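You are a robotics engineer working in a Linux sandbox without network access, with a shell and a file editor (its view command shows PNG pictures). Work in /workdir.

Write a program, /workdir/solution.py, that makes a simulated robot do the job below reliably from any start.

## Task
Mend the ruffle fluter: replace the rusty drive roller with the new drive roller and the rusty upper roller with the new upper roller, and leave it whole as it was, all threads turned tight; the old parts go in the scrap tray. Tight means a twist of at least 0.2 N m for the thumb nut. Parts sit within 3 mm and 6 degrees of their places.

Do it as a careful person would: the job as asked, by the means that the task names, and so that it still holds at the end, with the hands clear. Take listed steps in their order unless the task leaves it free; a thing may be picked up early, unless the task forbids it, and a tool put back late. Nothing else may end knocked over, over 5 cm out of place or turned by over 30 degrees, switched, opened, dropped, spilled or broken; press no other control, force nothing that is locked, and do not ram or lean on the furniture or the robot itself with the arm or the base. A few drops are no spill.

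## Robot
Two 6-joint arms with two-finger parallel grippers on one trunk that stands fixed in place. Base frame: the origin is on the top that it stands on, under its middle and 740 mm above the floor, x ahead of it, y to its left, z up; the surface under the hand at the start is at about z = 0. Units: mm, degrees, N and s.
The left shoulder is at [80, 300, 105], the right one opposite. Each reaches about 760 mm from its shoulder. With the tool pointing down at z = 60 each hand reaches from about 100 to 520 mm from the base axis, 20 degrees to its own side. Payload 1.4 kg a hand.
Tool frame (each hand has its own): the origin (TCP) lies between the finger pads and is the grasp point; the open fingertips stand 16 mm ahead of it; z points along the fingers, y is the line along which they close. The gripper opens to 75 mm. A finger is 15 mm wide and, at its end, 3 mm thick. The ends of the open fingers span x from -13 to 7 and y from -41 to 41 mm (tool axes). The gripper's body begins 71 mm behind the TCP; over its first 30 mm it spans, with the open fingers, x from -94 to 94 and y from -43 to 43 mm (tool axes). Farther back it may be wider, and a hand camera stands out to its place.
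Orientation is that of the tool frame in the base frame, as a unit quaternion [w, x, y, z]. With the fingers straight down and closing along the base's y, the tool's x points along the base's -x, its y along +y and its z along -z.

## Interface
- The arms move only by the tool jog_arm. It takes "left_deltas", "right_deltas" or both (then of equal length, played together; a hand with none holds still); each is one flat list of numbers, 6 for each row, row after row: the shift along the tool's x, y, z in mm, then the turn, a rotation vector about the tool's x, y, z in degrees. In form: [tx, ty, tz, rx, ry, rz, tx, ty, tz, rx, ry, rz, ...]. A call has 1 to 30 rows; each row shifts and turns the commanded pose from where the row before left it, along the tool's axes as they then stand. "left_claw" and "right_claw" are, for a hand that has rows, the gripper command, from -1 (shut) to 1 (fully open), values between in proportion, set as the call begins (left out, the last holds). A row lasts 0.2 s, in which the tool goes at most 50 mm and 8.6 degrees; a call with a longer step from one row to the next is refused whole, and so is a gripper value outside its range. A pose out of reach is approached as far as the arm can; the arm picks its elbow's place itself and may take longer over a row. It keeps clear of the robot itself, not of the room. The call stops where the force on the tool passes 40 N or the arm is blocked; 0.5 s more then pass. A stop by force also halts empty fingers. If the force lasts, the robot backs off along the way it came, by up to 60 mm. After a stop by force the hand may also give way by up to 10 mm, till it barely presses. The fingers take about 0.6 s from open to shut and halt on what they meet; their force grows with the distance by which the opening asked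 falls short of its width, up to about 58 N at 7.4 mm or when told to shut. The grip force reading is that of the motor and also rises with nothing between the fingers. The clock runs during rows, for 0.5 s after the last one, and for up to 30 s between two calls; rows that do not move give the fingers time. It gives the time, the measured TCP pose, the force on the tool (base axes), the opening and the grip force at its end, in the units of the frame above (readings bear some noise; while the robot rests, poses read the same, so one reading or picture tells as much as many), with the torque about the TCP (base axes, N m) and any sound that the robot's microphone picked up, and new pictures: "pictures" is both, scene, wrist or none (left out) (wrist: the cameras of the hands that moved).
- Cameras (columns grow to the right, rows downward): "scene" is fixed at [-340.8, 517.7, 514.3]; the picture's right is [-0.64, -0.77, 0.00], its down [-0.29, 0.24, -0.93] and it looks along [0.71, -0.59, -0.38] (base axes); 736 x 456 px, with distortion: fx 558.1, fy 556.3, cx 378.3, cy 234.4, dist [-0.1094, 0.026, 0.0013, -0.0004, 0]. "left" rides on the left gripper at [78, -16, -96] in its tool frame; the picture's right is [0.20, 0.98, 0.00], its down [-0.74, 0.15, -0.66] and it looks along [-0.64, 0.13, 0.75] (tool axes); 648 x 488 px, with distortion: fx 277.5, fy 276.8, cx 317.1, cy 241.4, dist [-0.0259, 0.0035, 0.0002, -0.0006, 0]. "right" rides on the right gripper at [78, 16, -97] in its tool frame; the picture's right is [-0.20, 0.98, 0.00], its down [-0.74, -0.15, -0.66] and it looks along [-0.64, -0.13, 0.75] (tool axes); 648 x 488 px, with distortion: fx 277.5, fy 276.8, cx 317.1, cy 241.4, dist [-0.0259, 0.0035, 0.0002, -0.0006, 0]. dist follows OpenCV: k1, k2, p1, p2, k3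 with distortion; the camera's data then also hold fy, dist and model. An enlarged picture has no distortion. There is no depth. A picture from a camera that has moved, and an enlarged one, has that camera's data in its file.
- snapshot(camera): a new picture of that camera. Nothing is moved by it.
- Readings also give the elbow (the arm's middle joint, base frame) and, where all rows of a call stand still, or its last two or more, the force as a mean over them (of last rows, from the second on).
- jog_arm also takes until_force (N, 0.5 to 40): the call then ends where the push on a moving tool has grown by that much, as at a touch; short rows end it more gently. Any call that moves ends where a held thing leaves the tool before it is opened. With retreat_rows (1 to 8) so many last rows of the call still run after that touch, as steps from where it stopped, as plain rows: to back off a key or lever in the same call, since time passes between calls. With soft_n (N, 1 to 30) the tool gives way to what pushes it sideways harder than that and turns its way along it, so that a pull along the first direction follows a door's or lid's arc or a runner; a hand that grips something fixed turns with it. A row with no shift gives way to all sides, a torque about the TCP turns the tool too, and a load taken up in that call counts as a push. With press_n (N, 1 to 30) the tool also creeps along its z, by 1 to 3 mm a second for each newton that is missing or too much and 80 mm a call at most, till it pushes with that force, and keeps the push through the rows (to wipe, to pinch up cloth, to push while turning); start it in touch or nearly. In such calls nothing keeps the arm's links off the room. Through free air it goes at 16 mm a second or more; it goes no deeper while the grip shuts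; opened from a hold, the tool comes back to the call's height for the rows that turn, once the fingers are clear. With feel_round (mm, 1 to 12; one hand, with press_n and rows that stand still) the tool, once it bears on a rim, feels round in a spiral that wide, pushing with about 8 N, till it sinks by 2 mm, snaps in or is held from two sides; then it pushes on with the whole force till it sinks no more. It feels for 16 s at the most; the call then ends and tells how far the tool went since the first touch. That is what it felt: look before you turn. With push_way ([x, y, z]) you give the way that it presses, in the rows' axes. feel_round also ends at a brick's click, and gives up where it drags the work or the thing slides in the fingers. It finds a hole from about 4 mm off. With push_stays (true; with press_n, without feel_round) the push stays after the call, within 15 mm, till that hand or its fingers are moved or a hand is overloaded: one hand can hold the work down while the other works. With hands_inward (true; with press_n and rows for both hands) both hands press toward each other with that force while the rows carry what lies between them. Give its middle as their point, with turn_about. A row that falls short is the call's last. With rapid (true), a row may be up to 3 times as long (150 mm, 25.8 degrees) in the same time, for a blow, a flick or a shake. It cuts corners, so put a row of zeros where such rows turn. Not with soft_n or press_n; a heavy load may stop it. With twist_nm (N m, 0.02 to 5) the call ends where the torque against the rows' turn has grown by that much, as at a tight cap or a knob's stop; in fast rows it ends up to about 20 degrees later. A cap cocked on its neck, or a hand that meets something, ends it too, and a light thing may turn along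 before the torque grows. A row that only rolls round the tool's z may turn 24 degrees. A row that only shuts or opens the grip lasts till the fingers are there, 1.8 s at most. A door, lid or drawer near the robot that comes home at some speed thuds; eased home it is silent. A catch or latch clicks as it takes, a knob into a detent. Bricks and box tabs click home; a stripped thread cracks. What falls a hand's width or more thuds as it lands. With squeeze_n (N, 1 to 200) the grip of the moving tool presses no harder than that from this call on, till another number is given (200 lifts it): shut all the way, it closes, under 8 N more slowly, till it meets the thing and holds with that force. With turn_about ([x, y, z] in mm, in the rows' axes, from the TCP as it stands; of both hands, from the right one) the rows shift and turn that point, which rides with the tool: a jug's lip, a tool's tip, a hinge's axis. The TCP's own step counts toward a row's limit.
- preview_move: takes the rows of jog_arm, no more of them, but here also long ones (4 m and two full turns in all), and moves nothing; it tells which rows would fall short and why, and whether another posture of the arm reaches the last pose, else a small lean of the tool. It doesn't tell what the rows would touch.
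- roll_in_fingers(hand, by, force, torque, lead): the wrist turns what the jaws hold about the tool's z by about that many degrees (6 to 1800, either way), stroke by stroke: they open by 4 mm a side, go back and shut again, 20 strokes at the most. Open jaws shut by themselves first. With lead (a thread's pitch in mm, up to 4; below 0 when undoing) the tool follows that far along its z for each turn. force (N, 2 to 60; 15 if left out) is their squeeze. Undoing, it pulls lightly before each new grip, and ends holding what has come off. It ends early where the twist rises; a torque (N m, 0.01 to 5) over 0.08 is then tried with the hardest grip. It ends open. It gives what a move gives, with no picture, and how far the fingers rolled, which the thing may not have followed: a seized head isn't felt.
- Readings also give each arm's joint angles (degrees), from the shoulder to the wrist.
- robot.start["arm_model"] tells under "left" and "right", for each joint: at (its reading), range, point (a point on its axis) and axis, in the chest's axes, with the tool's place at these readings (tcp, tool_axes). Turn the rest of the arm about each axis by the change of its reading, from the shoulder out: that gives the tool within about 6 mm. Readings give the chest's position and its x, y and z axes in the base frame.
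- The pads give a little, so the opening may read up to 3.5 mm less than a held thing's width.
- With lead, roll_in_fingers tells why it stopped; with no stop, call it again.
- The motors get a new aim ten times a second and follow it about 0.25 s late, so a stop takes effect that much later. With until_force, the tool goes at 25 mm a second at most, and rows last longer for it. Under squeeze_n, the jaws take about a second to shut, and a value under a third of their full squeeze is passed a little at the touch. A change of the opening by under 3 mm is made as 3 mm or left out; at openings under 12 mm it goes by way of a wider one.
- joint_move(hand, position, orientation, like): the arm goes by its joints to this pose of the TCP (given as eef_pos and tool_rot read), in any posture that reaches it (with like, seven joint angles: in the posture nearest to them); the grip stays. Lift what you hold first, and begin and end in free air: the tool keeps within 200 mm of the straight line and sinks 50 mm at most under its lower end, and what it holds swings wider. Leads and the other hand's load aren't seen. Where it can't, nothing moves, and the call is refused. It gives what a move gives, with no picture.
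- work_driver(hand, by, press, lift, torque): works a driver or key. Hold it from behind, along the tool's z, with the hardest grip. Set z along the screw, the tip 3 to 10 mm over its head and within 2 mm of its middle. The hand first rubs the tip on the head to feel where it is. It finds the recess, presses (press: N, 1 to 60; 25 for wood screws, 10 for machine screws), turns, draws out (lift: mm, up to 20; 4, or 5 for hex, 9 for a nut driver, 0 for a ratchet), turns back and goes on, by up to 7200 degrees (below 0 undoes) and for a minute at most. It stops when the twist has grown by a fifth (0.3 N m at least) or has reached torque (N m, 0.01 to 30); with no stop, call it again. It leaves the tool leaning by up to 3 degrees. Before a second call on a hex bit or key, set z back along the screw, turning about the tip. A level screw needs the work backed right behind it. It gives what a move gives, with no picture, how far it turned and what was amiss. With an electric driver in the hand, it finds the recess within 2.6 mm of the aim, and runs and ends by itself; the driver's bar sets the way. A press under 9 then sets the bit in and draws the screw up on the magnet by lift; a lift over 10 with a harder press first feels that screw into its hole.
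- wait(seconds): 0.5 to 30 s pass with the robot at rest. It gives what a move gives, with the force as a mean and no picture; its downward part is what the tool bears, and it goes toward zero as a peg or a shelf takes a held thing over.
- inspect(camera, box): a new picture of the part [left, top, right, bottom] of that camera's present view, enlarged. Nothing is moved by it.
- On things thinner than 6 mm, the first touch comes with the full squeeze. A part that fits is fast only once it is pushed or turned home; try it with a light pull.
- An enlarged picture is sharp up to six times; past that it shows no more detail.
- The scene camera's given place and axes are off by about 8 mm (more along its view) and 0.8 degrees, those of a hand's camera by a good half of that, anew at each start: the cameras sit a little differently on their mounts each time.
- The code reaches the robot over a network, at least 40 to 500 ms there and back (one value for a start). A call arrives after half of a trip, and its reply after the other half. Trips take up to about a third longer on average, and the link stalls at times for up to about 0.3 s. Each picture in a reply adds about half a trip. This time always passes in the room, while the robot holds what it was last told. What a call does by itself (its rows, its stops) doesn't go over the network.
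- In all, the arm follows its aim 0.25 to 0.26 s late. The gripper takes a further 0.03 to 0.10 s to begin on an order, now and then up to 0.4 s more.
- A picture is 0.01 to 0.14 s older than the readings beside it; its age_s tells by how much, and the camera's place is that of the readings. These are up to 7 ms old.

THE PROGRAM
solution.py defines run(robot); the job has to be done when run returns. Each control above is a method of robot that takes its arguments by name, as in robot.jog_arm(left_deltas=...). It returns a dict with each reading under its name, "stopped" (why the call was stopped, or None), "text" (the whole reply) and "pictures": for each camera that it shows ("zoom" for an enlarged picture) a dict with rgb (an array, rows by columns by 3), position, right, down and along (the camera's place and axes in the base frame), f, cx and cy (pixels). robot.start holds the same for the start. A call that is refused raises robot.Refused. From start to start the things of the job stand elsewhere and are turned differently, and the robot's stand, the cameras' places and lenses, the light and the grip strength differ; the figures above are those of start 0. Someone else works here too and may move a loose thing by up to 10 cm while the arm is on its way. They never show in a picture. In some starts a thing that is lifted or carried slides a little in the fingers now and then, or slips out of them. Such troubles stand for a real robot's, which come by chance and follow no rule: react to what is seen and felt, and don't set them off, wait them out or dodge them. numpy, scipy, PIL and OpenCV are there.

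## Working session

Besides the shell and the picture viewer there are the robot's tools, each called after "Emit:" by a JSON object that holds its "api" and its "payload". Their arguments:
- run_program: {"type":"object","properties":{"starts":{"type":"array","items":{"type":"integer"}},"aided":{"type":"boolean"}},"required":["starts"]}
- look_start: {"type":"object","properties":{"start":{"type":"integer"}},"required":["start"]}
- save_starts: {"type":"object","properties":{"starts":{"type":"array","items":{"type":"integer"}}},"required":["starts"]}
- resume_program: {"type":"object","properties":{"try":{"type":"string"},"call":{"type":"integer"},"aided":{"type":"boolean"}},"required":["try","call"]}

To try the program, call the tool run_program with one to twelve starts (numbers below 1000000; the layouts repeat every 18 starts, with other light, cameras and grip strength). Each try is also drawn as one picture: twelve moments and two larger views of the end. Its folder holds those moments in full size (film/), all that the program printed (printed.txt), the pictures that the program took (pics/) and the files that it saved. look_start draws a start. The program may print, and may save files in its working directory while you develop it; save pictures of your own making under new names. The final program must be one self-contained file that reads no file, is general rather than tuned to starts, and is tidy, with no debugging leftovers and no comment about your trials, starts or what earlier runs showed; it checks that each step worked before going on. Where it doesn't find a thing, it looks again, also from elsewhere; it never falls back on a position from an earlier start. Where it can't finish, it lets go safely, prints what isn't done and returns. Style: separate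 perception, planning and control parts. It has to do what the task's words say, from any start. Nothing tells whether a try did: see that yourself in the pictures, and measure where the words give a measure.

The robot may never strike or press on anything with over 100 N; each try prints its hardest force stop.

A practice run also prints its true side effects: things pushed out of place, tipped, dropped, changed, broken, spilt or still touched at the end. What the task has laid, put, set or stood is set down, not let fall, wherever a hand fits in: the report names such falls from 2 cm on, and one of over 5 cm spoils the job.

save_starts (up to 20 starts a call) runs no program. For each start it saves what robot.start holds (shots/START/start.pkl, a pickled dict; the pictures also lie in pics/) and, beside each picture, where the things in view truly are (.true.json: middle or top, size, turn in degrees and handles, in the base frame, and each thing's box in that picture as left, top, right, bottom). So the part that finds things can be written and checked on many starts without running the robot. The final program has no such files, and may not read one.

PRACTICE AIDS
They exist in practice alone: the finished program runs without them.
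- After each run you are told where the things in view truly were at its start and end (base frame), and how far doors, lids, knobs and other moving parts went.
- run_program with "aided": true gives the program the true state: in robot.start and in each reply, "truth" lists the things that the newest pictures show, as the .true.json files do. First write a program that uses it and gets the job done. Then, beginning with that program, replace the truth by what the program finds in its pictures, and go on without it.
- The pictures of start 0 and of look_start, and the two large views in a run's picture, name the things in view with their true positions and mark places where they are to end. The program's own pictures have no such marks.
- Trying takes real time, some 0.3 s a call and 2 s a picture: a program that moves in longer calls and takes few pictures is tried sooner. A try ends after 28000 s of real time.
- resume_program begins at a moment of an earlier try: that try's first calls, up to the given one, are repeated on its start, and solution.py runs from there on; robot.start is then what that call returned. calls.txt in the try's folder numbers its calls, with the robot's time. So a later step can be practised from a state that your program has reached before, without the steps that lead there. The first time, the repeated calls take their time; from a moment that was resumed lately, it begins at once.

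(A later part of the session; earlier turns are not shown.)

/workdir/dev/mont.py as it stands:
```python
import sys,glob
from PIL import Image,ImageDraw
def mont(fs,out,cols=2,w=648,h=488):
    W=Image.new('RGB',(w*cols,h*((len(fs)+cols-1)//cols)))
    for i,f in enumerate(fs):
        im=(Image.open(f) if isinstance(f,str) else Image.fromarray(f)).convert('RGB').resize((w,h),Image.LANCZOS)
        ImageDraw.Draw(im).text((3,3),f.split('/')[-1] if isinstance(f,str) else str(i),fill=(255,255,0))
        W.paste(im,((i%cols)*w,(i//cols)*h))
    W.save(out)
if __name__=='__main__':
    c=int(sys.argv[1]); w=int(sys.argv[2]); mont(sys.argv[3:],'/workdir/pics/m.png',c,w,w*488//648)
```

```bash
cd /workdir && cat src/i_job.py src/z_run.py
```

```text
# ================================================================ control: the job

PITCH, THREAD_LENGTH = 1.0, 6.0
# Readings in N m: the 0.2 asked for plus the wrist's friction, which has to do where the fingers slip, and with a margin.
LEAST_TWIST, FIRM_TWIST = 0.33, 0.42
ATTEMPTS = 8


class Job:
    def __init__(self, robot):
        self.robot, self.scene = robot, Scene()
        self.arms = [Arm(robot, hand, self.scene) for hand in ("left", "right")]
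        self.planner = Planner(self.scene, self.arms)
        self.busy, self.parking = None, {}

    def steps(self):
        """What is to be done, in order. Each step starts from how things stand, so it can be tried again."""
        scene = self.scene
        return [("find the fluter", self.find_fluter),
                ("find the new rollers and the tray", self.survey),
                *[(f"take off the {part.name}", partial(self.take_off, part)) for part in (*scene.nuts, scene.yoke)],
                *[(f"scrap the {part.name}", partial(self.scrap, part))
                  for part in (scene.rusty_upper, scene.rusty_drive)],
                *[(f"fit the {part.name}", partial(self.fit, part))
                  for part in (scene.new_drive, scene.new_upper, scene.yoke)],
                *[(f"screw on the {nut.name}", partial(self.screw_on, nut)) for nut in scene.nuts],
                ("check the work", self.check)]

    def insist(self, step):
        """Tries a step till it works, freeing the hand after each failure."""
        for attempt in range(ATTEMPTS):
            try:
                if attempt:
                    self.free_hand()
                return step()
            except (Trouble, self.robot.Refused):
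                if attempt == ATTEMPTS - 1:
                    raise

    def free_hand(self):
        """Leaves the working hand empty, open and clear; what it still holds is set down."""
        arm = self.busy
        if arm is None:
            return
        arm.relax()
        for part in [thing for thing in self.scene.things if thing.holder]:
            if arm.holds(part):
                self.lift(arm, part)
                self.set_down(arm, part, self.refuge(arm, part))
            else:
                part.lose()
        if arm.opening < EMPTY_OPENING:
            arm.rise(20)
        arm.grip(max(arm.opening, 45))
        arm.rise(np.clip(CRUISE_HEIGHT - arm.tool[2, 3], 0, 60))

    # ---- sharing the bench

    def withdraw(self, arm):
        arm.travel(arm.leaned(arm.belief.robot_frame @ hand_down((270, 400 * arm.side, CRUISE_HEIGHT))))

    def use(self, arm):
        """One arm works at a time; the other waits at its side."""
        if self.busy not in (None, arm):
            self.withdraw(self.busy)
        self.busy = arm

    def leave(self):
        self.free_hand()
        self.use(None)

    # ---- finding things

    def find_fluter(self):
        for arm in self.arms:
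            arm.belief = Belief(arm.chain, np.eye(4))
            calibrated = arm.eye.calibrate()
            self.withdraw(arm)
            if not calibrated and not arm.eye.calibrate():
                raise Trouble(f"the {arm.hand} camera does not show its fingers")
        for arm in self.arms:
            self.use(arm)
            for x, y, toward in ((290, 20, -45), (250, 100, -20), (250, -60, -70), (330, 60, -70)):
                arm.travel(arm.leaned(hand_down((x, y * arm.side, 200), 0, 15, toward * arm.side)))
                if arm.eye.find_fluter():
                    break
            else:
                raise Trouble("the fluter is not to be seen")
            for yaw in (-10, -80):
                arm.travel(arm.leaned(hand_down((0, 30 * arm.side, 185), yaw * arm.side)))
                arm.eye.anchor()

    def survey(self):
        scene = self.scene
        for stand, side in ((scene.tray, -1), (scene.cradle, 1)):
            self.search(stand, flat(0, 280 * side))
        for roller in (scene.new_drive, scene.new_upper):
            self.search(roller, scene.cradle.pose)
        self.parking = self.planner.parking_places()

    def look_for(self, thing, arm, tool):
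        """Looks for a lost thing from a tool pose. Returns the bench point of a glimpse of it, if there was any."""
        self.use(arm)
        if all(other.holder is not arm for other in self.scene.things):
            arm.grip(FULL_OPENING)
        arm.travel(tool)
        return arm.eye.sight(thing)

    def search(self, thing, clue):
        """Looks for a thing from one place after another, and follows a glimpse up with a better look."""
        thing.clue = clue
        for lookout in self.planner.lookouts(apply(clue, thing.middle)):
            glimpse = self.look_for(thing, *lookout)
            if thing.clue is not None and glimpse is not None:
                for better in islice(self.planner.lookouts(glimpse), 1):
                    self.look_for(thing, *better)
            if thing.clue is None:
                return
        raise Trouble(f"the {thing.name} is not to be seen")

    def locate(self, thing):
        """Finds a thing again if it has been lost, and first whatever it lay in."""
        if thing.clue is not None:
            stand = self.scene.stand_of(thing)
            if stand:
                self.search(stand, stand.pose)
            self.search(thing, thing.clue)

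    def expect(self, arm, thing, *looseness):
        """Makes sure by a look that a thing is where it is believed to be."""
        if not arm.eye.spot(thing, *looseness):
            thing.lose()
            raise Trouble(f"the {thing.name} is not where it was")

    # ---- handling

    def check_held(self, arm, part):
        if not arm.holds(part):
            raise Trouble(f"the {part.name} is not in the hand")

    def reach_for(self, part, goals):
        """Brings the open fingers round a part. Returns the plan for taking it toward one of the goals."""
        plan = self.planner.transfer(part, goals)
        arm, mounted = plan.arm, part in self.scene.fluter()
        self.use(arm)
        arm.grip(opening_for(part))
        arm.travel(arm.leaned(raised(part.pose @ plan.grasp, max(45, 20 + clear_height(part, part.pose)))))
        for looseness in ((5, 3), (2, 1)):
            if mounted:
                arm.eye.anchor()
            self.expect(arm, part, *((0.7, 0.3) if mounted else looseness))
            arm.settle(part.pose @ plan.grasp, 1.5, 1 if looseness[0] > 2 else 4)
        if arm.miss(part.pose @ plan.grasp) > 3.5:
            arm.balks.append(part.pose @ plan.grasp)
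            raise Trouble(f"the {arm.hand} hand does not get to the {part.name}")
        return plan

    def lift(self, arm, part):
        arm.move(raised(arm.tool, max(clear_height(part, part.pose) + 3, 15)), 8)
        self.check_held(arm, part)

    def pick(self, part, goals):
        """Ends holding a part with a grip that suits one of the goals. Returns the plan for getting there."""
        for _ in range(5):
            self.locate(part)
            plan = self.reach_for(part, goals)
            arm = plan.arm
            if isinstance(part, Nut) and part in self.scene.fluter():
                self.unscrew(arm, part, plan.grasp)
            else:
                arm.grip(0)
                part.holder, part.grip = arm, inverse(plan.grasp)
                self.check_held(arm, part)
            self.lift(arm, part)
            if plan.final:
                return plan
            self.set_down(arm, part, plan.goal)
            part.lose()
        raise Trouble(f"the {part.name} cannot be gripped as it has to be")

    def hover(self, arm, part, where):
        """Carries a held part to a pose in free air. Tells whether it was seen how it lies in the hand there."""
        self.use(arm)
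        arm.travel(arm.holding(part, where))
        self.check_held(arm, part)
        return arm.eye.gauge(part)

    def lower(self, arm, part, goal):
        """Lowers a held part toward a pose till something stops it. Returns how far above the pose it is then."""
        top = part.pose[2, 3] - goal[2, 3]
        while top > -15:
            arm.move(arm.holding(part, raised(goal, top - 10)), 3.5, touching=True)
            top, before = part.pose[2, 3] - goal[2, 3], top
            if top > before - 5.5:
                break
        self.check_held(arm, part)
        return top

    def feel_for(self, arm, part, goal):
        """Slides a part that has come down on a rim to its place, and then round that. Tells whether it sank in."""
        level = part.pose[2, 3]
        arm.nudge(pose((0, 0, -3)))
        for aim in [np.zeros(2)] + [1.5 * turn((0, 0, angle))[:2, 0] for angle in range(0, 360, 60)]:
            for _ in range(4):
                miss = goal[:2, 3] + aim - part.pose[:2, 3]
                if np.linalg.norm(miss) < 0.5:
                    break
                arm.nudge(flat(*unit(miss) * np.clip(1.5 * np.linalg.norm(miss), 1.4, 2.5)))
                if part.pose[2, 3] < level - 1.2:
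                    return True
        return False

    def let_go(self, arm, part, where):
        arm.relax()
        part.put(where)
        part.askew = False
        arm.grip(opening_for(part) - 2)
        arm.rise(max(45, 20 + clear_height(part, where)))

    def set_down(self, arm, part, goal):
        """Lowers a held part till its support stops it, and lets go. If it is not seen to stay there, it is lost."""
        self.hover(arm, part, raised(goal, 25))
        arm.move(arm.holding(part, raised(goal, 8)), 6)
        if self.lower(arm, part, goal) > 10:
            arm.balks.append(goal @ inverse(part.grip))
            raise Trouble(f"the {part.name} does not get down")
        self.let_go(arm, part, goal)
        if not arm.eye.spot(part, 5, 3, doubt=0.15):
            part.lose()

    def refuge(self, arm, part):
        """Where a held part can be set down as it lies in the hand; best where it came from."""
        came_from = [] if clear_height(part, part.last_rest) else [part.last_rest]
        ways = part.ways_to_leave() + [part.resting(yaw, turn_of(part.pose)) for yaw in COMPASS]
        goal = self.planner.reachable_with(arm, part, came_from + self.planner.resting_places(part, ways))
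        if goal is None:
            raise Trouble(f"there is no place to set the {part.name} down")
        return goal

    def lower_in(self, arm, part, goal):
        """Lowers a held part toward its place in the fluter. Returns how far above it the part has stopped.

        A nut stops on its thread or, little higher, on top of its stud; which it is shows in how it lines up.
        """
        top = self.lower(arm, part, goal)
        if isinstance(part, Nut) and -4 < top < 10 and arm.eye.anchor() and arm.eye.gauge(part):
            where = arm.eye.slid_to(part.pose, goal[2, 3])
            if np.linalg.norm(where[:3, 3] - goal[:3, 3]) > 1.9 or part.pose[2, 3] > STUD_TOP - 1:
                where = arm.eye.slid_to(part.pose, STUD_TOP)
            part.grip = inverse(arm.tool) @ where
        return part.pose[2, 3] - goal[2, 3]

    def seat(self, arm, part, goal):
        """Brings a held part over its place in the fluter and eases it in."""
        above = raised(goal, clear_height(part, goal))
        self.hover(arm, part, raised(above, 22))
        for _ in range(4):
            arm.move(arm.holding(part, raised(above, 4)))
            arm.eye.anchor()
            self.check_held(arm, part)
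            if not arm.eye.gauge(part) or self.planner.reachable_with(arm, part, [goal]) is None:
                raise Trouble(f"the {part.name} lies badly in the hand")
            arm.settle(arm.holding(part, above), 0.8)
            top = self.lower_in(arm, part, goal)
            for _ in range(3):
                if top < part.play / 2 or not self.feel_for(arm, part, goal):
                    break
                top = self.lower_in(arm, part, goal)
            if top < part.play and part.is_at(goal, 7, 8):
                return
            arm.relax()
        raise Trouble(f"the {part.name} does not go into its place")

    # ---- thumb nuts

    def swing(self, arm, nut, tool, start, end, rise, pace=15, **options):
        """Swings the tool about the nut's stud from one angle to another, so many degrees in a row."""
        angles = np.linspace(start, end, int(abs(end - start) / pace) + 2)[1:]
        return arm.sweep([turned_about(nut.home[:2, 3], tool, angle, rise) for angle in angles], rapid=True, **options)

    def regrip(self, arm, nut, tool, start, end, look):
        """Lets go of a nut on its stud and swings back for another stroke; tool is the grasp at its seat."""
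        arm.grip(60)
        self.swing(arm, nut, tool, start, end, nut.pose[2, 3] - PLATE_TOP)
        if look:
            arm.eye.anchor()
            self.expect(arm, nut, 0.2, 0.1, 1.0)
        arm.settle(turned_about(nut.home[:2, 3], tool, end, nut.pose[2, 3] - PLATE_TOP), 1.5 if look else 3, 2)
        arm.grip(0)
        self.check_held(arm, nut)

    def pulls_off(self, arm):
        """Tries a gripped nut with a pull, and tells whether it came along."""
        before = arm.tool
        arm.move(raised(before, 15), 8, touching=True)
        if arm.tool[2, 3] - before[2, 3] > 6:
            return True
        arm.relax()
        return False

    def unscrew(self, arm, nut, grasp):
        """Turns the nut between the open fingers till a pull lifts it off its stud. Ends holding it."""
        tool = pose(nut.home[:3, 3], nut.pose[:3, :3]) @ grasp
        low, high = stroke_limits(arm, nut.home[:2, 3], tool)
        arm.grip(0)
        start = 0
        for stroke in range(40):
            height = min(THREAD_LENGTH, nut.pose[2, 3] - PLATE_TOP + PITCH * (high - start) / 360)
            self.swing(arm, nut, tool, start, high, height + 2, touching=True)
            self.check_held(arm, nut)
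            nut.put(pose(nut.home[:3, 3] + (0, 0, height), nut.pose[:3, :3]))
            if height > THREAD_LENGTH - 1.2 * PITCH and self.pulls_off(arm):
                nut.holder, nut.grip = arm, inverse(grasp)
                return self.check_held(arm, nut)
            start = low
            self.regrip(arm, nut, tool, high, low, stroke % 4 == 0)
        raise Trouble(f"the {nut.name} does not come off")

    def tighten(self, arm, nut):
        """Turns a gripped nut on by small steps. Tells whether the twist shows that it is tight."""
        twists = []
        for _ in range(16):
            arm.nudge(turned_about(nut.home[:2, 3], np.eye(4), -2))
            twists.append(arm.steady_twist())
            if twists[-1] >= FIRM_TWIST:
                return True
        return np.median(twists[-5:]) >= LEAST_TWIST

    def screw_down(self, arm, nut, grasp):
        """Runs a gripped nut down its stud till the twist rises, then tightens it with a fresh grip."""
        seated = nut.home @ flat(0, 0, 0, yaw_of(nut.pose))
        held, tool = seated @ inverse(nut.pose) @ arm.tool, seated @ grasp
        nut.put(raised(seated, np.clip(nut.pose[2, 3] - PLATE_TOP, 0, THREAD_LENGTH)))
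        low, high = stroke_limits(arm, nut.home[:2, 3], tool)
        start = 0
        for stroke in range(40):
            height = nut.pose[2, 3] - PLATE_TOP
            press = 4 if height > THREAD_LENGTH - PITCH else 1
            stopped = self.swing(arm, nut, tool if stroke else held, start, low, height - press,
                                 8 if height < PITCH else 15, touching=True, twist_nm=0.2)
            end = (yaw_of(arm.tool) - yaw_of(tool) + 180) % 360 - 180
            nut.put(raised(nut.pose, -min(height, PITCH * (start - end) / 360)))
            start = high / 2 if stopped else high
            self.regrip(arm, nut, tool, end, start, stopped or stroke % 4 == 2)
            if stopped and self.tighten(arm, nut):
                return self.let_go(arm, nut, nut.pose)
        raise Trouble(f"the {nut.name} does not get tight")

    # ---- steps

    def take_off(self, part):
        self.locate(part)
        if self.scene.frame.covers(part.centre):
            plan = self.pick(part, [self.parking[part]])
            self.set_down(plan.arm, part, plan.goal)
            self.locate(part)
        if self.scene.frame.covers(part.centre):
            raise Trouble(f"the {part.name} is still on the fluter")

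    def in_tray(self, roller):
        self.locate(self.scene.tray)
        self.locate(roller)
        return all(self.scene.tray.covers(corner) and corner[2] < 60 for corner in roller.corners(-10))

    def scrap(self, roller):
        tray = self.scene.tray
        if not self.in_tray(roller):
            plan = self.pick(roller, self.planner.tray_places(roller))
            self.hover(plan.arm, roller, raised(plan.goal, 120))
            if not plan.arm.eye.spot(tray, 5, 2, doubt=0.2):
                self.search(tray, tray.pose)
            goal = self.planner.reachable_with(plan.arm, roller, self.planner.tray_places(roller))
            self.set_down(plan.arm, roller, plan.goal if goal is None else goal)
        if not self.in_tray(roller):
            raise Trouble(f"the {roller.name} is not in the tray")

    def check_seat(self, arm, part):
        arm.eye.anchor()
        self.expect(arm, part, 1, 0.5, 1.0, 0.7)
        if not part.is_at(part.home, 2.5, 2.5):
            part.askew = part.jammed = True
            raise Trouble(f"the {part.name} does not sit in its place")

    def fit(self, part):
        self.locate(part)
        if not part.is_at(part.home, 2.5, 2.5):
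            plan = self.pick(part, [part.home])
            self.seat(plan.arm, part, plan.goal)
            self.let_go(plan.arm, part, plan.goal)
            self.check_seat(plan.arm, part)

    def screw_on(self, nut):
        self.locate(nut)
        if nut in self.scene.fluter() and not nut.jammed:
            plan = self.reach_for(nut, [nut.home])
            plan.arm.grip(0)
        else:
            plan = self.pick(nut, [nut.home])
            nut.jammed = False
            self.seat(plan.arm, nut, raised(plan.goal, THREAD_LENGTH))
        self.screw_down(plan.arm, nut, plan.grasp)
        self.check_seat(plan.arm, nut)

    def check(self):
        """A last look at the tray, in case its load has been moved."""
        for roller in (self.scene.rusty_upper, self.scene.rusty_drive):
            roller.lose()
            self.scrap(roller)
        self.leave()


def run(robot):
    job = Job(robot)
    steps = job.steps()
    for index, (_, step) in enumerate(steps):
        try:
            job.insist(step)
        except (Trouble, robot.Refused) as trouble:
            print(f"Stopped: {trouble}. Not done: " + "; ".join(name for name, _ in steps[index:]) + ".")
            with suppress(Trouble, robot.Refused):
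                job.insist(job.leave)
            return
    print("The fluter is mended and the rusty rollers are in the scrap tray.")
```

```bash
cd /workdir && cat dev/mk.sh dev/job.py dev/debug.py dev/lg.sh dev/ed.py dev/t11.py
```

```text
#!/bin/bash
# usage: mk.sh [run step [until]] ; EXP=file adds an experiment
cd /workdir; cat src/*.py dev/debug.py dev/job.py > solution.py
if [ -n "$1" ] && [ "$1" != - ]; then echo "RESUME=('$1','$2')" >> solution.py; grep "CHECKPOINT $2 " runs/$1/log.txt; else echo "RESUME=None" >> solution.py; fi
echo "UNTIL=${3:-99}" >> solution.py
[ -n "$EXP" ] && cat dev/$EXP >> solution.py
python3 -m py_compile solution.py; date

# ---- development runner
_DEPTH=[0];_JOB=[None]
def _short(a):
    if isinstance(a,(Arm,)): return a.hand
    if isinstance(a,Thing): return a.name
    if isinstance(a,np.ndarray): return str(twist_of(a).round(1).tolist()) if a.shape==(4,4) else str(a.round(1).tolist())
    if isinstance(a,float): return f'{a:.1f}'
    if isinstance(a,(View,)): return 'view'
    if isinstance(a,(tuple,list)): return '('+','.join(_short(x) for x in a)+')'
    if callable(a): return ''
    return str(a)
_ORG=[None]
def _truth(job,th):
    r=job.arms[0].robot;T=getattr(r,'truth',None)
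    if not T or th.pose is None: return ''
    if _ORG[0] is None: _ORG[0]=_origin(job)
    key={'yoke':'fluter yoke','cradle':'roller cradle'}.get(th.name,'thumb nut' if 'nut' in th.name else th.name)
    c=apply(th.pose,(th.low+th.high)/2)+_ORG[0]
    c=[(np.linalg.norm(c-t['centre']),(c-t['centre']).round(1).tolist(),t['tilt']) for t in T if t['name']==key and 'centre' in t]
    return f' err{min(c)[1]} tilt{min(c)[2]}' if c else ' (no truth)'
def _origin(job):
    o=inverse(job.arms[0].belief.robot_frame)[:3,3];return np.array([260 if o[0]<285 else 310,50*round(o[1]/50),0])
def _wrap(cls,name):
    f=getattr(cls,name)
    def g(self,*a,**k):
        quiet=cls is not Job or name in('gauge','check_held','swing','use','expect','locate','insist','in_tray')
        if not quiet: log('>'*(_DEPTH[0]+1),name,*map(_short,a))
        _DEPTH[0]+=1
        try: o=f(self,*a,**k)
        except Trouble as e:
            if not hasattr(e,'told'): log('!!',name,e,'call',_JOB[0].arms[0].robot.n);e.told=1
            raise
        finally: _DEPTH[0]-=1
        th=[x for x in a if isinstance(x,Thing)]
        if (cls is Eye or name=='seat') and th: log('  =',name,th[0].name,_short(o),_short(th[0].pose),_truth(_JOB[0],th[0]),('grip '+_short(th[0].grip)) if th[0].holder else '')
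        if cls is Planner: log('  =',name,_short(o))
        if name=='anchor' and not o: log('  = anchor False')
        return o
    setattr(cls,name,g)
for _n,_f in list(Job.__dict__.items()):
    if callable(_f) and not _n.startswith('_') and _n!='steps': _wrap(Job,_n)
for _n in('spot','gauge','sight','anchor'): _wrap(Eye,_n)
_wrap(Planner,'transfer')
_steps=Job.steps
def run_dev(robot,resume=None,until=99):
    robot=Spy(robot);first=0;job=None
    if resume: job,first=load(robot,*resume)
    init=Job.__init__
    def steps(self):
        _JOB[0]=self
        def mk(i,step):
            def go():
                if i<first or i>until: return
                step()
                if i<12: save(robot,str(i+1),(self,i+1))
            return go
        return [(n,mk(i,s)) for i,(n,s) in enumerate(_steps(self))]
    Job.steps=steps
    if job is not None:
        def init(self,r): self.__dict__=job.__dict__
        Job.__init__=init
    _run(robot)
_run=run
def run(robot): run_dev(robot,RESUME,UNTIL)

# ---- development hooks
import pickle as _pk, os as _os, time as _time
_LOG=open('log.txt','w')
np.set_printoptions(suppress=True,linewidth=200,precision=2)
class Spy:
    def __init__(s,robot): s._r=robot;s.start=robot.start;s.Refused=robot.Refused;s.n=0;s.last=robot.start
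    def __getattr__(s,name):
        f=getattr(s._r,name)
        def call(**kw):
            o=f(**kw);s.n+=1;_rec(s.n,name,kw,o)
            if 'truth' in o: s.truth=o['truth']
            if name not in('snapshot','inspect'):
                s.last=o;h='left' if 'left_deltas' in kw or kw.get('hand')=='left' else 'right'
                extra=[l for l in o['text'].split('\n') if not l.startswith(('left_','right_','chest','time_s')) and 'joints allow' not in l]
                k={a:(b if 'deltas' not in a else (len(b)//6,np.reshape(b,(-1,6)).sum(0).round(1).tolist())) for a,b in kw.items()}
                log(f"  #{s.n} t{o.get('time_s')} {name} {k} -> p{o.get(h+'_eef_pos')} F{o.get(h+'_contact_force')} M{o.get(h+'_ft_torque')} op{o.get(h+'_opening')} g{o.get(h+'_gripper_force')} {o['stopped'] or ''} {' | '.join(extra)}")
            else: s.pic=next(iter(o['pictures'].values()))
            return o
        return call
def _rec(n,name,kw,o):
    _os.makedirs('rec',exist_ok=True);o=dict(o)
    if o.get('pictures'): o['pictures']={k:{**p,'rgb':cv2.imencode('.jpg',np.asarray(p['rgb']),[1,97,cv2.IMWRITE_JPEG_SAMPLING_FACTOR,cv2.IMWRITE_JPEG_SAMPLING_FACTOR_444])[1]} for k,p in o['pictures'].items()}
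    _pk.dump((name,kw,o),open(f'rec/{n:04d}.pkl','wb'))
def _enc(o,seen):
    if isinstance(o,Spy): return ('@robot',)
    if isinstance(o,tuple) and hasattr(o,'_fields'): return ('@nt',type(o).__name__,[_enc(x,seen) for x in o])
    if isinstance(o,(list,tuple)): return ('@seq',type(o).__name__,[_enc(x,seen) for x in o])
    if isinstance(o,dict): return ('@dict',[(_enc(k,seen),_enc(v,seen)) for k,v in o.items()])
    if type(o).__module__==Spy.__module__ and hasattr(o,'__dict__'):
        if id(o) in seen: return ('@ref',id(o))
        seen.add(id(o));return ('@obj',id(o),type(o).__name__,[(k,_enc(v,seen)) for k,v in o.__dict__.items()])
    return ('@raw',o)
def _dec(e,robot,seen):
    k=e[0]
    if k=='@robot': return robot
    if k=='@nt': return globals()[e[1]](*[_dec(x,robot,seen) for x in e[2]])
    if k=='@seq': return {'list':list,'tuple':tuple}[e[1]](_dec(x,robot,seen) for x in e[2])
    if k=='@dict': return {_dec(a,robot,seen):_dec(v,robot,seen) for a,v in e[1]}
    if k=='@ref': return seen[e[1]]
    if k=='@obj':
        o=seen[e[1]]=object.__new__(globals()[e[2]])
        for a,v in e[3]: o.__dict__[a]=_dec(v,robot,seen)
        return o
    return e[1]
def save(robot,name,state):
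    _os.makedirs('ck',exist_ok=True);log(f'CHECKPOINT {name} call {robot.n}')
    _pk.dump((robot.n,robot.start,_N[0],_enc(state,set())),open(f'ck/{name}.pkl','wb'))
def load(robot,run,name):
    robot.n,robot.start,_N[0],e=_pk.load(open(f'/workdir/runs/{run}/ck/{name}.pkl','rb'));return _dec(e,robot,{})
def log(*a): print(*a,file=_LOG,flush=True)
_match=match;_edges_of=edges_of;_N=[0]
def edges_of(view,solids,others=()):
    f=_edges_of(view,solids,others);f.args=([tuple(s) for s in solids],[tuple(s) for s in others]);return f
def match(view,edges_at,prior,cov):
    t=_time.time();m=_match(view,edges_at,prior,cov);_N[0]+=1;_os.makedirs('fits',exist_ok=True)
    log(f'  fit{_N[0]} score {m.score:.2f} n{m.count} f{view.focal:.0f} d{twist_of(inverse(prior)@m.pose).round(1)} sd{np.sqrt(np.diag(m.covariance)).round(1)} {_time.time()-t:.1f}s')
    im=((view.rgb/255.)**.7*255).astype(np.uint8)
    for p in edges_at(m.pose).pixels: cv2.circle(im,tuple((p*8).astype(int)),8,(0,255,255),-1,cv2.LINE_AA,3)
    cv2.imwrite(f'fits/{_N[0]:03d}.jpg',im[...,::-1])
    if hasattr(edges_at,'args'):
        _pk.dump(dict(png=cv2.imencode('.png',view.rgb)[1],free=cv2.imencode('.png',view.free)[1],f=view.focal,c=view.centre,args=edges_at.args,prior=prior,cov=cov,found=tuple(m)),open(f'fits/{_N[0]:03d}.pkl','wb'))
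    return m
#!/bin/bash
sed -e "s/'\(left\|right\)_deltas'://; s/jog_arm //; s/\(_claw': -\?[01]\.[0-9]\?[0-9]\?\)[0-9]*/\1/; s/np.float64//g; s/array//g; s/(1, \[0.0, 0.0, 0.0, 0.0, 0.0, 0.0\])//" "$@" | cut -c1-${W:-220}
def sub(p,*pairs):
    p='/workdir/src/'+p;s=open(p).read()
    for a,b in pairs:
        assert s.count(a)==1,(p,a,s.count(a))
        s=s.replace(a,b)
    open(p,'w').write(s)
def between(p,a,b,new):
    p='/workdir/src/'+p;s=open(p).read();i=s.index(a);j=s.index(b,i) if b else len(s)
    open(p,'w').write(s[:i]+new+s[j:])
from lib import *
import time,json
class R: start=pickle.load(open('/workdir/shots/0/start.pkl','rb'))
def layout(s):
    T={}
    for f in glob.glob(f'/workdir/shots/{s}/**/*.true.json',recursive=True):
        for t in (lambda d:d if isinstance(d,list) else d['things'])(json.load(open(f))):
            if 'centre' in t:T[t['name']]=t
    o=np.array(T['fluter yoke']['centre'])*(1,1,0);J=Job(R);S=J.scene
    for A in J.arms: A.belief=Belief(A.chain,flat(*o))
    c=T['roller cradle'];S.cradle.put(flat(*(c['centre']-o)[:2],0,c['yaw']+90));S.tray.put(flat(0,-290))
    S.new_drive.put(S.cradle.pose@flat(-40,0,35));S.new_upper.put(S.cradle.pose@flat(40,0,35))
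    return J,S,o
if __name__=='__main__':
  for s in range(18):
    J,S,o=layout(s);P=J.planner;out=[];t=time.time();park=P.parking_places()
    def do(th,g):
        for lee in CARES:
            p=P._route(th,g,lee)
            if p: break
        else: out.append('FAIL');th.put(g[0]);return
        th.put(p.goal);out.append(f"{p.arm.hand[0]}{angle_between(p.grasp[:3,2],-np.eye(3)[2]):.0f}"+(f'L{lee}' if lee!=1 else '')+('' if p.final else 'VIA')+(str((g[0][:2,3]+o[:2]).astype(int).tolist()) if g[0][2,3]==0 else ''))
    for th in(*S.nuts,S.yoke): do(th,[park[th]])
    for th in(S.rusty_upper,S.rusty_drive): do(th,P.tray_places(th))
    for th in(S.new_drive,S.new_upper,S.yoke,*S.nuts): do(th,[th.home])
    print(s,o[:2],*out,round(time.time()-t,1))
```

```bash
cd /workdir && dev/mk.sh - && cd dev && python3 t11.py 2>&1 | cut -c1-200; nproc; cat lib.py
```

```text
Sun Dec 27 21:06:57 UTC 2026
0 [ 310. -100.] l12[120, 140] r3[210, -190] r5[190, -50] r10 r10 l18 l18 r5 l12 r3 1.4
1 [310. -50.] l6[190, 110] r6[190, -170] r5[190, -30] r10 r10 l10 l10 r5 l6 r6 1.0
2 [ 310. -100.] l12[190, 90] r3[210, -190] r5[190, -50] r10 r10 l18 l18 r5 l12 r3 1.3
3 [310. -50.] l6[120, 120] r6[190, -170] r5[190, -30] r10 r10 l10 l10 r5 l6 r6 1.0
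4 [310.  50.] l3[200, 170] r9[150, -120] l5[190, 20] r10 r10 l10 l10 l5 l3 r9 0.8
5 [260. -50.] l6[140, 120] r3[160, -150] r5[160, -20] r10 r10 l10 l10 r5 l6 r3 0.8
6 [310.   0.] l6[190, 140] r6[150, -140] l10[190, 0] r10 r10 l10 l10 l10 l6 r6 0.9
7 [260.   0.] l3[160, 140] r3[120, -130] l5[160, 0] r10 r10 l10 l10 l5 l3 r3 0.5
8 [310.   0.] l6[190, 140] r6[150, -140] l10[190, 0] r10 r10 l10 l10 l10 l6 r6 0.9
9 [310.   0.] l6[140, 130] r6[160, -150] l10[190, -20] r10 r10 l10 l10 l10 l6 r6 0.9
10 [260.  50.] l3[160, 150] r6[110, -120] l5[160, 20] r10 r10 l10 l10 l5 l3 r6 0.8
11 [310.   0.] l6[190, 140] r6[150, -140] l10[190, 0] r10 r10 l10 l10 l10 l6 r6 0.9
12 [260.  50.] l3[160, 150] r6[110, -120] l5[160, 20] r10 r10 l10 l10 l5 l3 r6 0.8
13 [310.   0.] l6[190, 140] r6[150, -140] l10[190, 0] r10 r10 l10 l10 l10 l6 r6 0.9
14 [310.   0.] l6[160, 130] r6[150, -140] l10[190, 0] r10 r10 l10 l10 l10 l6 r6 0.9
15 [310.  50.] l3[190, 160] r9[150, -120] l5[190, 20] r10 r10 l10 l10 l5 l3 r9 0.8
16 [ 260. -100.] l9[150, 90] r3[90, -130] r5[160, -50] r10 r10 l10 l10 r5 l9 r3 0.9
17 [310.   0.] l6[190, 140] r6[150, -140] l10[190, 0] r10 r10 l10 l10 l10 l6 r6 1.0
2
import glob,pickle,sys
sys.path.insert(0,'/workdir/dev')
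for _f in sorted(glob.glob('/workdir/src/[a-y]_*.py')): exec(compile(open(_f).read(),_f,'exec'))
np.set_printoptions(suppress=True,linewidth=200,precision=2)
from mont import mont
def overlay(view,edges,k=1,col=(0,255,255),im=None,gamma=1):
    if im is None: im=cv2.resize(((view.rgb/255.)**gamma*255).astype(np.uint8),None,fx=k,fy=k,interpolation=cv2.INTER_CUBIC)
    for p in edges.pixels: cv2.circle(im,tuple(((p+.5)*k*8-4).astype(int)),8,col,-1,cv2.LINE_AA,3)
    return im
def reading(r,h):
    w,x,y,z=r[h+'_tool_rot'];return pose(r[h+'_eef_pos'],Rotation.from_quat([x,y,z,w]).as_matrix())
def calib(pic,r,h):
    v=View(pic);nom=inverse(camera_pose(pic))@reading(r,h);op=r[h+'_opening']
    A=adjoint(inverse(nom));m=match(v,lambda T:finger_edges(v,T,op),nom,A@spread(4,4,4,.3,.3,.3)@A.T)
    return v,nom,m
def recs(run):
    return {int(f[-8:-4]):pickle.load(open(f,'rb')) for f in sorted(glob.glob(f'/workdir/runs/{run}/rec/*.pkl'))}
def pic_of(o):
    p=dict(next(iter(o['pictures'].values())));p['rgb']=cv2.imdecode(p['rgb'],1);return p
def view_of(rgb,f,c,free=None):
    v=object.__new__(View);v.rgb=rgb;v.focal=f;v.centre=c;v.size=np.array(rgb.shape[1::-1]);v.free=np.ones(rgb.shape[:2],np.uint8) if free is None else free;v._blurred={};v.tint=(0,0);return v
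def wire(v,solids,im=None,col=(255,255,0),k=1):
    if im is None: im=cv2.resize(v.rgb,None,fx=k,fy=k,interpolation=cv2.INTER_CUBIC)
    P=np.vstack([outline(s,1.5)[:,0] for s in solids]);P=P[v.shows(P)];d,_=cast(solids,P);P=P[d>1-.6/P[:,2]]
    for p in v.project(P): cv2.circle(im,tuple(((p+.5)*k*8-4).astype(int)),6,col,-1,cv2.LINE_AA,3)
    return im
def load_fit(run,n):
    d=pickle.load(open(f'/workdir/runs/{run}/fits/{n:03d}.pkl','rb'))
    v=view_of(cv2.imdecode(d['png'],1),d['f'],d['c'],cv2.imdecode(d['free'],0))
    return v,[Solid(*s) for s in d['args'][0]],[Solid(*s) for s in d['args'][1]],d['prior'],d['cov'],Match(*d['found'])
```

```bash
cd /workdir && ls runs | tail -14; for d in runs/027_*; do echo $d; grep -n '!!' $d/log.txt | cut -c1-150; done
```

```text
026_start23
026_start24
027_start26
027_start27
027_start28
027_start34
027_start36
027_start37
027_start38
027_start39
027_start40
027_start41
027_start42
027_start43
runs/027_start26
runs/027_start27
16:!! withdraw the left arm was held up call 11
25:!! withdraw the left arm was held up call 16
34:!! withdraw the left arm was held up call 21
43:!! withdraw the left arm was held up call 26
52:!! withdraw the left arm was held up call 31
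61:!! withdraw the left arm was held up call 36
81:!! withdraw the left arm was held up call 50
90:!! withdraw the left arm was held up call 55
98:!! withdraw the left arm was held up call 59
110:!! withdraw the left arm was held up call 66
runs/027_start28
runs/027_start34
187:!! pulls_off a part slipped from the left hand call 121
202:!! expect the left thumb nut is not where it was call 129
298:!! expect the left thumb nut is not where it was call 151
396:!! expect the left thumb nut is not where it was call 174
492:!! expect the left thumb nut is not where it was call 196
620:!! expect the left thumb nut is not where it was call 227
804:!! set_down the yoke does not get down call 330
1075:!! expect the left thumb nut is not where it was call 489
1113:!! expect the left thumb nut is not where it was call 505
runs/027_start36
runs/027_start37
runs/027_start38
runs/027_start39
203:!! hover a part slipped from the left hand call 131
621:!! reach_for the right hand does not get to the left thumb nut call 384
runs/027_start40
runs/027_start41
549:!! seat the new drive roller lies badly in the hand call 349
627:!! expect the new upper roller is not where it was call 392
runs/027_start42
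542:!! seat the new drive roller lies badly in the hand call 346
runs/027_start43
501:!! expect the new upper roller is not where it was call 318
```

```bash
cd /workdir && W=190 dev/lg.sh runs/027_start41/log.txt | sed -n 515,640p | grep -v '^  #' | cut -c1-170
```

```text
>>>> lower_in left new drive roller [0.0, 0.0, 52.0, 0.0, 0.0, 0.0]
>>>>> lower left new drive roller [0.0, 0.0, 52.0, 0.0, 0.0, 0.0]
>>>> feel_for left new drive roller [0.0, 0.0, 52.0, 0.0, 0.0, 0.0]
>>>> lower_in left new drive roller [0.0, 0.0, 52.0, 0.0, 0.0, 0.0]
>>>>> lower left new drive roller [0.0, 0.0, 52.0, 0.0, 0.0, 0.0]
>>>> feel_for left new drive roller [0.0, 0.0, 52.0, 0.0, 0.0, 0.0]
>>>> lower_in left new drive roller [0.0, 0.0, 52.0, 0.0, 0.0, 0.0]
>>>>> lower left new drive roller [0.0, 0.0, 52.0, 0.0, 0.0, 0.0]
>>>> feel_for left new drive roller [0.0, 0.0, 52.0, 0.0, 0.0, 0.0]
>>>> lower_in left new drive roller [0.0, 0.0, 52.0, 0.0, 0.0, 0.0]
>>>>> lower left new drive roller [0.0, 0.0, 52.0, 0.0, 0.0, 0.0]
  fit107 score 0.73 n187 f278 d[ 0.8 -2.3  0.9 -0.5 -0.1  0.2] sd[0.1 0.3 0.2 0.1 0.1 0.1] 1.4s
  fit108 score 0.51 n235 f283 d[ 0.1  0.6 -2.2  6.4 -0.  -0. ] sd[0.2 0.4 0.4 0.4 0.6 0.3] 0.6s
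  fit109 score 0.72 n240 f283 d[ 0.1 -0.5  0.3  9.1 -0.   0. ] sd[0.2 0.3 0.3 0.3 1.  0.2] 4.0s
  = gauge new drive roller True [0.3, -0.8, 94.1, 10.4, 0.7, -0.3]  err[0.2, -1.1, -0.6] tilt101 grip [-2.3, 0.5, 5.3, -111.3, -110.6, 28.8]
!! seat the new drive roller lies badly in the hand call 349
>> free_hand
>>> lift left new drive roller
>>> refuge left new drive roller
>>> set_down left new drive roller [-40.7, 279.0, 35.0, 0.3, 0.1, 35.0]
>>>> hover left new drive roller [-40.7, 279.0, 60.0, 0.3, 0.1, 35.0]
  fit110 score 0.74 n262 f265 d[-0.   0.1 -0.3  0.5 -0.   0.1] sd[0.2 0.2 0.3 0.2 0.6 0.2] 1.4s
  fit111 score 0.74 n262 f265 d[-0.   0.1 -0.4  0.5 -0.   0.1] sd[0.2 0.2 0.3 0.2 1.  0.2] 2.5s
  = gauge new drive roller True [-47.1, 281.3, 63.2, -0.2, 0.9, 35.1]  err[-0.7, 1.5, -0.8] tilt89 grip [-2.0, 0.5, 5.5, -111.1, -110.3, 29.3]
>>>> lower left new drive roller [-40.7, 279.0, 35.0, 0.3, 0.1, 35.0]
>>>> let_go left new drive roller [-40.7, 279.0, 35.0, 0.3, 0.1, 35.0]
  fit112 score 0.86 n219 f321 d[-0.7  2.6  0.6  0.8  0.2 -0.2] sd[0.1 0.3 0.3 0.2 0.3 0.1] 1.1s
  = spot new drive roller True [-41.6, 279.7, 35.1, 0.6, 0.2, 34.8]  err[-2.1, 3.9, 0.0] tilt90 
>> fit new drive roller
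>>> pick new drive roller ([0.0, 0.0, 52.0, 0.0, 0.0, 0.0])
>>>> reach_for new drive roller ([0.0, 0.0, 52.0, 0.0, 0.0, 0.0])
  = transfer (left,[-0.0, 1.0, 5.9, 122.0, 122.0, -10.7],[0.0, 0.0, 52.0, 0.0, 0.0, 0.0],True)
  fit113 score 0.82 n291 f384 d[ 0.8 -2.1 -0.2  0.3  0.1 -0. ] sd[0.1 0.2 0.4 0.2 0.3 0.1] 3.2s
  = spot new drive roller True [-39.3, 278.0, 35.1, 0.7, 0.3, 34.7]  err[0.1, 2.2, 0.0] tilt90 
  fit114 score 0.79 n286 f321 d[-0.3 -0.4 -0.2  0.1  0.  -0.2] sd[0.1 0.2 0.3 0.1 0.3 0.1] 0.5s
  = spot new drive roller True [-39.2, 277.6, 35.1, 0.7, 0.3, 34.6]  err[0.2, 1.7, -0.0] tilt90 
>>>> lift left new drive roller
>>> seat left new drive roller [0.0, 0.0, 52.0, 0.0, 0.0, 0.0]
>>>> hover left new drive roller [0.0, 0.0, 130.0, 0.0, 0.0, 0.0]
  fit115 score 0.81 n201 f310 d[ 0.4  0.7 -0.4  0.5  0.   0.2] sd[0.2 0.3 0.4 0.3 0.6 0.2] 0.6s
  = gauge new drive roller True [0.3, 0.9, 125.2, 1.6, 0.1, 0.1]  err[0.3, 0.4, 1.0] tilt91 grip [0.7, 0.4, 6.3, -122.0, -121.6, 11.2]
  fit116 score 0.80 n147 f278 d[ 1.2 -1.   2.3 -0.4 -0.2  0.1] sd[0.1 0.4 0.4 0.2 0.1 0.1] 0.7s
  fit117 score 0.86 n188 f312 d[ 0.  -0.2  0.  -0.2  0.   0. ] sd[0.2 0.3 0.4 0.3 0.6 0.1] 0.4s
  = gauge new drive roller True [0.3, 1.0, 107.3, 1.0, -0.0, -0.3]  err[0.2, 0.5, 0.2] tilt91 grip [0.6, 0.4, 6.3, -122.1, -121.7, 11.0]
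>>>> lower_in left new drive roller [0.0, 0.0, 52.0, 0.0, 0.0, 0.0]
>>>>> lower left new drive roller [0.0, 0.0, 52.0, 0.0, 0.0, 0.0]
  = seat new drive roller None [0.1, -1.5, 51.3, -0.6, -0.1, 0.1]  err[0.1, -2.0, -0.6] tilt90 grip [0.6, 0.4, 6.3, -122.1, -121.7, 11.0]
>>> let_go left new drive roller [0.0, 0.0, 52.0, 0.0, 0.0, 0.0]
>>> check_seat left new drive roller
  fit118 score 0.73 n431 f278 d[-0.7 -1.4 -0.8 -0.1  0.3 -0.3] sd[0.1 0.3 0.3 0.1 0.1 0.1] 1.0s
  fit119 score 0.81 n161 f467 d[ 0.2  0.8  0.7 -0.  -0.  -0. ] sd[0.1 0.3 0.5 0.3 0.7 0.1] 0.7s
  = spot new drive roller True [0.2, 0.8, 52.6, -0.0, 0.0, -0.0]  err[0.2, 0.3, 0.6] tilt90 
CHECKPOINT 8 call 387
>> fit new upper roller
>>> pick new upper roller ([0.0, 0.0, 80.0, 0.0, 0.0, 0.0])
>>>> reach_for new upper roller ([0.0, 0.0, 80.0, 0.0, 0.0, 0.0])
  = transfer (left,[-0.0, 1.0, 5.9, 122.0, 122.0, -10.7],[0.0, 0.0, 80.0, 0.0, 0.0, 0.0],True)
  fit120 score 0.64 n109 f411 d[-27.8   1.1  -1.1   0.2   0.3   1.4] sd[0.2 5.2 1.  0.3 0.3 0.2] 3.8s
  = spot new upper roller True [17.9, 331.3, 13.8, 0.0, 0.0, 34.7]  err[-6.1, 7.3, -21.2] tilt90 
  fit121 score 0.31 n131 f347 d[ 4.9 -1.4  0.8 -0.2 -0.2 -0.6] sd[0.1 2.4 1.  0.3 0.3 0.2] 1.0s
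  = spot new upper roller False [17.9, 331.3, 13.8, 0.0, 0.0, 34.7]  err[-5.1, 7.3, -21.2] tilt90 
!! expect the new upper roller is not where it was call 392
>> free_hand
>> fit new upper roller
>>>> search cradle [-9.0, 301.1, 0.0, 0.0, 0.0, 34.3]
>>>>> look_for cradle right [-56.0, 131.6, 189.9, -97.2, 136.7, 12.1]
>>>>>>> withdraw left
  fit122 score 0.82 n285 f278 d[ 4.3  4.8  0.1  1.  -0.3 -0.4] sd[0.3 0.2 0.6 0.1 0.1 0.1] 1.1s
  fit123 score 0.70 n346 f641 d[-0.2  1.2  1.1  0.1 -0.   0.1] sd[0.2 0.2 0.3 0.1 0.1 0.1] 2.7s
```

```bash
cd /workdir && W=190 dev/lg.sh runs/027_start41/log.txt | sed -n 490,548p | cut -c1-175
```

```text
>>>> lower_in left new drive roller [0.0, 0.0, 52.0, 0.0, 0.0, 0.0]
>>>>> lower left new drive roller [0.0, 0.0, 52.0, 0.0, 0.0, 0.0]
  #314 t582.0 { (3, [1.6, -0.8, 1.6, -0.1, 0.2, -0.3])} -> p[266.8, -31.7, 100.7] F[2.2, -5.5, 4.4] M[0.41, 0.03, 0.03] op27.5 g58.2  
>>>> feel_for left new drive roller [0.0, 0.0, 52.0, 0.0, 0.0, 0.0]
  #315 t582.9 { (1, [0.5, 0.2, 3.0, -0.0, 0.0, 0.0])} -> p[266.7, -32.1, 100.0] F[1.5, -3.4, 4.2] M[0.44, 0.05, -0.11] op27.5 g57.9  
  #316 t583.8 { (1, [0.5, 1.9, -0.2, 0.0, -0.0, -0.0])} -> p[266.8, -32.1, 99.9] F[0.7, -2.9, 3.4] M[0.41, -0.01, 0.03] op27.5 g57.9  
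  #317 t584.6 { (1, [0.5, 1.8, -0.2, 0.0, -0.0, -0.0])} -> p[267.0, -32.2, 99.9] F[-1.1, -0.5, 2.3] M[0.37, -0.1, 0.02] op27.5 g58.2  
  #318 t585.5 { (1, [0.6, 1.5, -0.2, 0.0, -0.0, -0.0])} -> p[267.2, -32.1, 99.8] F[-4.3, 0.9, 2.5] M[0.36, -0.19, 0.05] op27.5 g57.9  
>>>> lower_in left new drive roller [0.0, 0.0, 52.0, 0.0, 0.0, 0.0]
>>>>> lower left new drive roller [0.0, 0.0, 52.0, 0.0, 0.0, 0.0]
  #319 t586.8 { (3, [-1.1, -4.8, 1.5, -0.5, 0.3, -0.1])} -> p[266.7, -32.2, 99.9] F[1.7, -4.5, 6.5] M[0.41, 0.11, -0.01] op27.5 g58.6  
>>>> feel_for left new drive roller [0.0, 0.0, 52.0, 0.0, 0.0, 0.0]
  #320 t587.7 { (1, [0.5, 0.2, 3.0, -0.0, 0.0, -0.0])} -> p[266.6, -33.2, 98.4] F[1.8, -5.4, 6.8] M[0.41, 0.12, -0.05] op27.5 g58.1  
  #321 t588.5 { (1, [2.0, -0.5, -0.2, 0.0, -0.0, -0.0])} -> p[267.0, -33.0, 98.1] F[1.1, -2.4, 4.8] M[0.43, 0.07, 0.01] op27.5 g57.8  
>>>> lower_in left new drive roller [0.0, 0.0, 52.0, 0.0, 0.0, 0.0]
>>>>> lower left new drive roller [0.0, 0.0, 52.0, 0.0, 0.0, 0.0]
  #322 t589.8 { (3, [-2.1, -2.2, -1.3, 0.3, 0.4, 0.5])} -> p[266.4, -33.2, 97.9] F[-0.8, 1.0, 2.7] M[0.28, 0.03, 0.0] op27.5 g58.2  
  #323 t590.7 { (1, [-4.7, -0.8, -15.1, -0.7, -2.4, -0.2])} -> p[266.2, -33.4, 98.7] F[0.1, -1.4, -2.2] M[0.16, 0.05, -0.07] op27.5 g57.8  
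  #324 t591.8 { (2, [-1.4, -1.0, -18.0, 0.6, 2.3, -0.0])} -> p[266.7, -33.1, 119.0] F[-0.9, 1.4, -4.1] M[0.03, 0.07, 0.01] op27.5 g57.6  
  fit104 score 0.88 n144 f278 d[-0.1 -1.6  0.1 -0.3 -0.1  0.1] sd[0.1 0.4 0.3 0.2 0.1 0.1] 1.1s
  fit105 score 0.42 n194 f312 d[-0.4  1.5 -6.7  2.2 -0.  -0.5] sd[0.2 0.6 0.7 0.4 0.6 0.2] 1.3s
  fit106 score 0.82 n204 f312 d[-0.1 -0.3  0.4  9.1 -0.   0.4] sd[0.2 0.2 0.3 0.3 1.  0.2] 5.6s
  = gauge new drive roller True [0.0, -0.0, 113.0, 8.6, -0.3, 0.2]  err[0.1, -1.4, 0.6] tilt99 grip [-1.7, 0.4, 5.4, -116.8, -116.1, 20.5]
  #327 t596.0 { (2, [0.6, 0.1, 1.6, -0.2, -10.8, 0.6])} -> p[264.5, -29.6, 109.8] F[5.2, -9.3, 0.6] M[0.19, 0.02, 0.08] op27.5 g57.6  
  #328 t596.9 { (1, [-2.6, 1.4, -0.9, -0.2, -0.8, 0.2])} -> p[265.2, -29.4, 109.2] F[1.2, -3.4, -3.0] M[0.2, -0.01, 0.02] op27.5 g58.5  
  #329 t597.8 { (1, [-2.9, 0.8, -1.3, -0.2, -0.4, 0.1])} -> p[265.2, -29.6, 109.4] F[-1.1, -0.4, -5.8] M[0.12, 0.02, 0.06] op27.5 g57.9  
  #330 t598.6 { (1, [-2.8, 0.8, -1.4, -0.4, -0.4, 0.0])} -> p[265.8, -31.0, 110.3] F[1.8, -3.9, -2.9] M[0.19, 0.07, -0.03] op27.5 g58.1  
>>>> lower_in left new drive roller [0.0, 0.0, 52.0, 0.0, 0.0, 0.0]
>>>>> lower left new drive roller [0.0, 0.0, 52.0, 0.0, 0.0, 0.0]
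  #331 t600.0 { (3, [9.6, -4.0, 14.6, 0.7, 1.3, -0.5])} -> p[265.0, -30.8, 104.2] F[1.5, -1.9, 0.8] M[0.29, 0.05, -0.06] op27.5 g58.2  
  #332 t601.2 { (3, [4.8, 0.4, 13.7, 0.8, 1.1, -0.5])} -> p[264.4, -32.1, 100.4] F[-2.1, 1.3, -0.1] M[0.22, 0.0, 0.0] op27.5 g57.9  
>>>> feel_for left new drive roller [0.0, 0.0, 52.0, 0.0, 0.0, 0.0]
  #333 t602.1 { (1, [1.0, 0.2, 2.8, 0.0, -0.0, -0.0])} -> p[264.7, -32.1, 100.1] F[2.0, -3.7, 5.2] M[0.46, 0.05, -0.04] op27.5 g57.9  
  #334 t603.0 { (1, [-1.1, 0.8, 0.3, 0.0, -0.0, -0.0])} -> p[264.7, -32.2, 100.1] F[1.7, -0.8, 4.0] M[0.49, 0.09, -0.05] op27.5 g57.8  
  #335 t603.9 { (1, [-0.6, 2.4, -0.0, 0.0, -0.0, -0.0])} -> p[265.8, -31.5, 100.2] F[-2.0, 1.4, 2.9] M[0.35, -0.04, -0.02] op27.5 g58.4  
  #336 t604.7 { (1, [-1.0, 2.1, 0.1, 0.0, -0.0, -0.0])} -> p[266.0, -31.6, 100.1] F[-4.6, 4.5, -0.3] M[0.29, -0.11, -0.01] op27.5 g58.2  
  #337 t605.6 { (1, [-1.0, 1.9, 0.1, 0.0, -0.0, -0.0])} -> p[266.1, -31.9, 99.7] F[-4.7, 3.8, 0.4] M[0.29, -0.15, 0.03] op27.5 g57.6  
>>>> lower_in left new drive roller [0.0, 0.0, 52.0, 0.0, 0.0, 0.0]
>>>>> lower left new drive roller [0.0, 0.0, 52.0, 0.0, 0.0, 0.0]
  #338 t607.0 { (3, [4.5, -4.4, -1.5, -0.4, -0.4, 0.7])} -> p[266.0, -32.0, 98.1] F[-1.3, -1.9, 2.6] M[0.4, -0.11, 0.12] op27.5 g57.8  
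>>>> feel_for left new drive roller [0.0, 0.0, 52.0, 0.0, 0.0, 0.0]
  #339 t607.9 { (1, [1.0, 0.2, 2.8, -0.0, -0.0, 0.0])} -> p[266.1, -32.9, 97.0] F[2.2, -3.6, 5.1] M[0.46, -0.01, 0.03] op27.5 g58.0  
  #340 t608.8 { (1, [1.1, -0.8, -0.3, 0.0, -0.0, -0.0])} -> p[266.2, -32.9, 96.8] F[2.5, -4.9, 5.3] M[0.48, -0.01, 0.02] op27.5 g58.4  
>>>> lower_in left new drive roller [0.0, 0.0, 52.0, 0.0, 0.0, 0.0]
>>>>> lower left new drive roller [0.0, 0.0, 52.0, 0.0, 0.0, 0.0]
  #341 t610.0 { (3, [-0.4, 0.3, 1.9, 0.0, 0.7, 0.1])} -> p[265.7, -33.2, 96.6] F[-0.4, -1.4, 3.5] M[0.38, 0.03, 0.02] op27.5 g58.2  
>>>> feel_for left new drive roller [0.0, 0.0, 52.0, 0.0, 0.0, 0.0]
  #342 t610.9 { (1, [1.0, 0.2, 2.8, 0.0, 0.0, 0.0])} -> p[266.0, -33.9, 95.2] F[1.7, -3.3, 5.1] M[0.44, 0.0, 0.07] op27.5 g57.8  
  #343 t611.8 { (1, [2.2, -1.0, -0.6, 0.0, -0.0, -0.0])} -> p[266.1, -34.9, 93.2] F[1.2, -3.3, 1.5] M[0.35, 0.01, 0.03] op27.5 g57.9  
>>>> lower_in left new drive roller [0.0, 0.0, 52.0, 0.0, 0.0, 0.0]
>>>>> lower left new drive roller [0.0, 0.0, 52.0, 0.0, 0.0, 0.0]
  #344 t613.1 { (3, [-0.0, 0.7, 0.6, -0.1, 0.6, -0.1])} -> p[266.7, -35.2, 88.3] F[1.2, -1.6, 0.5] M[0.15, 0.05, 0.0] op27.5 g58.0  
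  #345 t614.4 { (3, [0.1, 0.7, 5.1, -0.3, -0.5, -0.3])} -> p[266.4, -35.4, 86.9] F[2.2, -2.5, 4.0] M[0.15, 0.07, -0.06] op27.5 g57.8  
  #346 t615.3 { (1, [-8.3, -0.9, -12.8, -0.4, -1.8, 0.4])} -> p[266.0, -35.6, 87.6] F[2.9, -5.2, -1.6] M[0.18, 0.08, -0.07] op27.5 g57.6  
  #347 t616.6 { (3, [-5.2, -1.8, -26.5, 0.6, 2.0, -0.1])} -> p[266.8, -34.5, 97.1] F[-2.6, 2.7, -8.1] M[-0.04, 0.04, 0.06] op27.5 g58.4  
  fit107 score 0.73 n187 f278 d[ 0.8 -2.3  0.9 -0.5 -0.1  0.2] sd[0.1 0.3 0.2 0.1 0.1 0.1] 1.4s
  fit108 score 0.51 n235 f283 d[ 0.1  0.6 -2.2  6.4 -0.  -0. ] sd[0.2 0.4 0.4 0.4 0.6 0.3] 0.6s
  fit109 score 0.72 n240 f283 d[ 0.1 -0.5  0.3  9.1 -0.   0. ] sd[0.2 0.3 0.3 0.3 1.  0.2] 4.0s
  = gauge new drive roller True [0.3, -0.8, 94.1, 10.4, 0.7, -0.3]  err[0.2, -1.1, -0.6] tilt101 grip [-2.3, 0.5, 5.3, -111.3, -110.6, 28.8]
```

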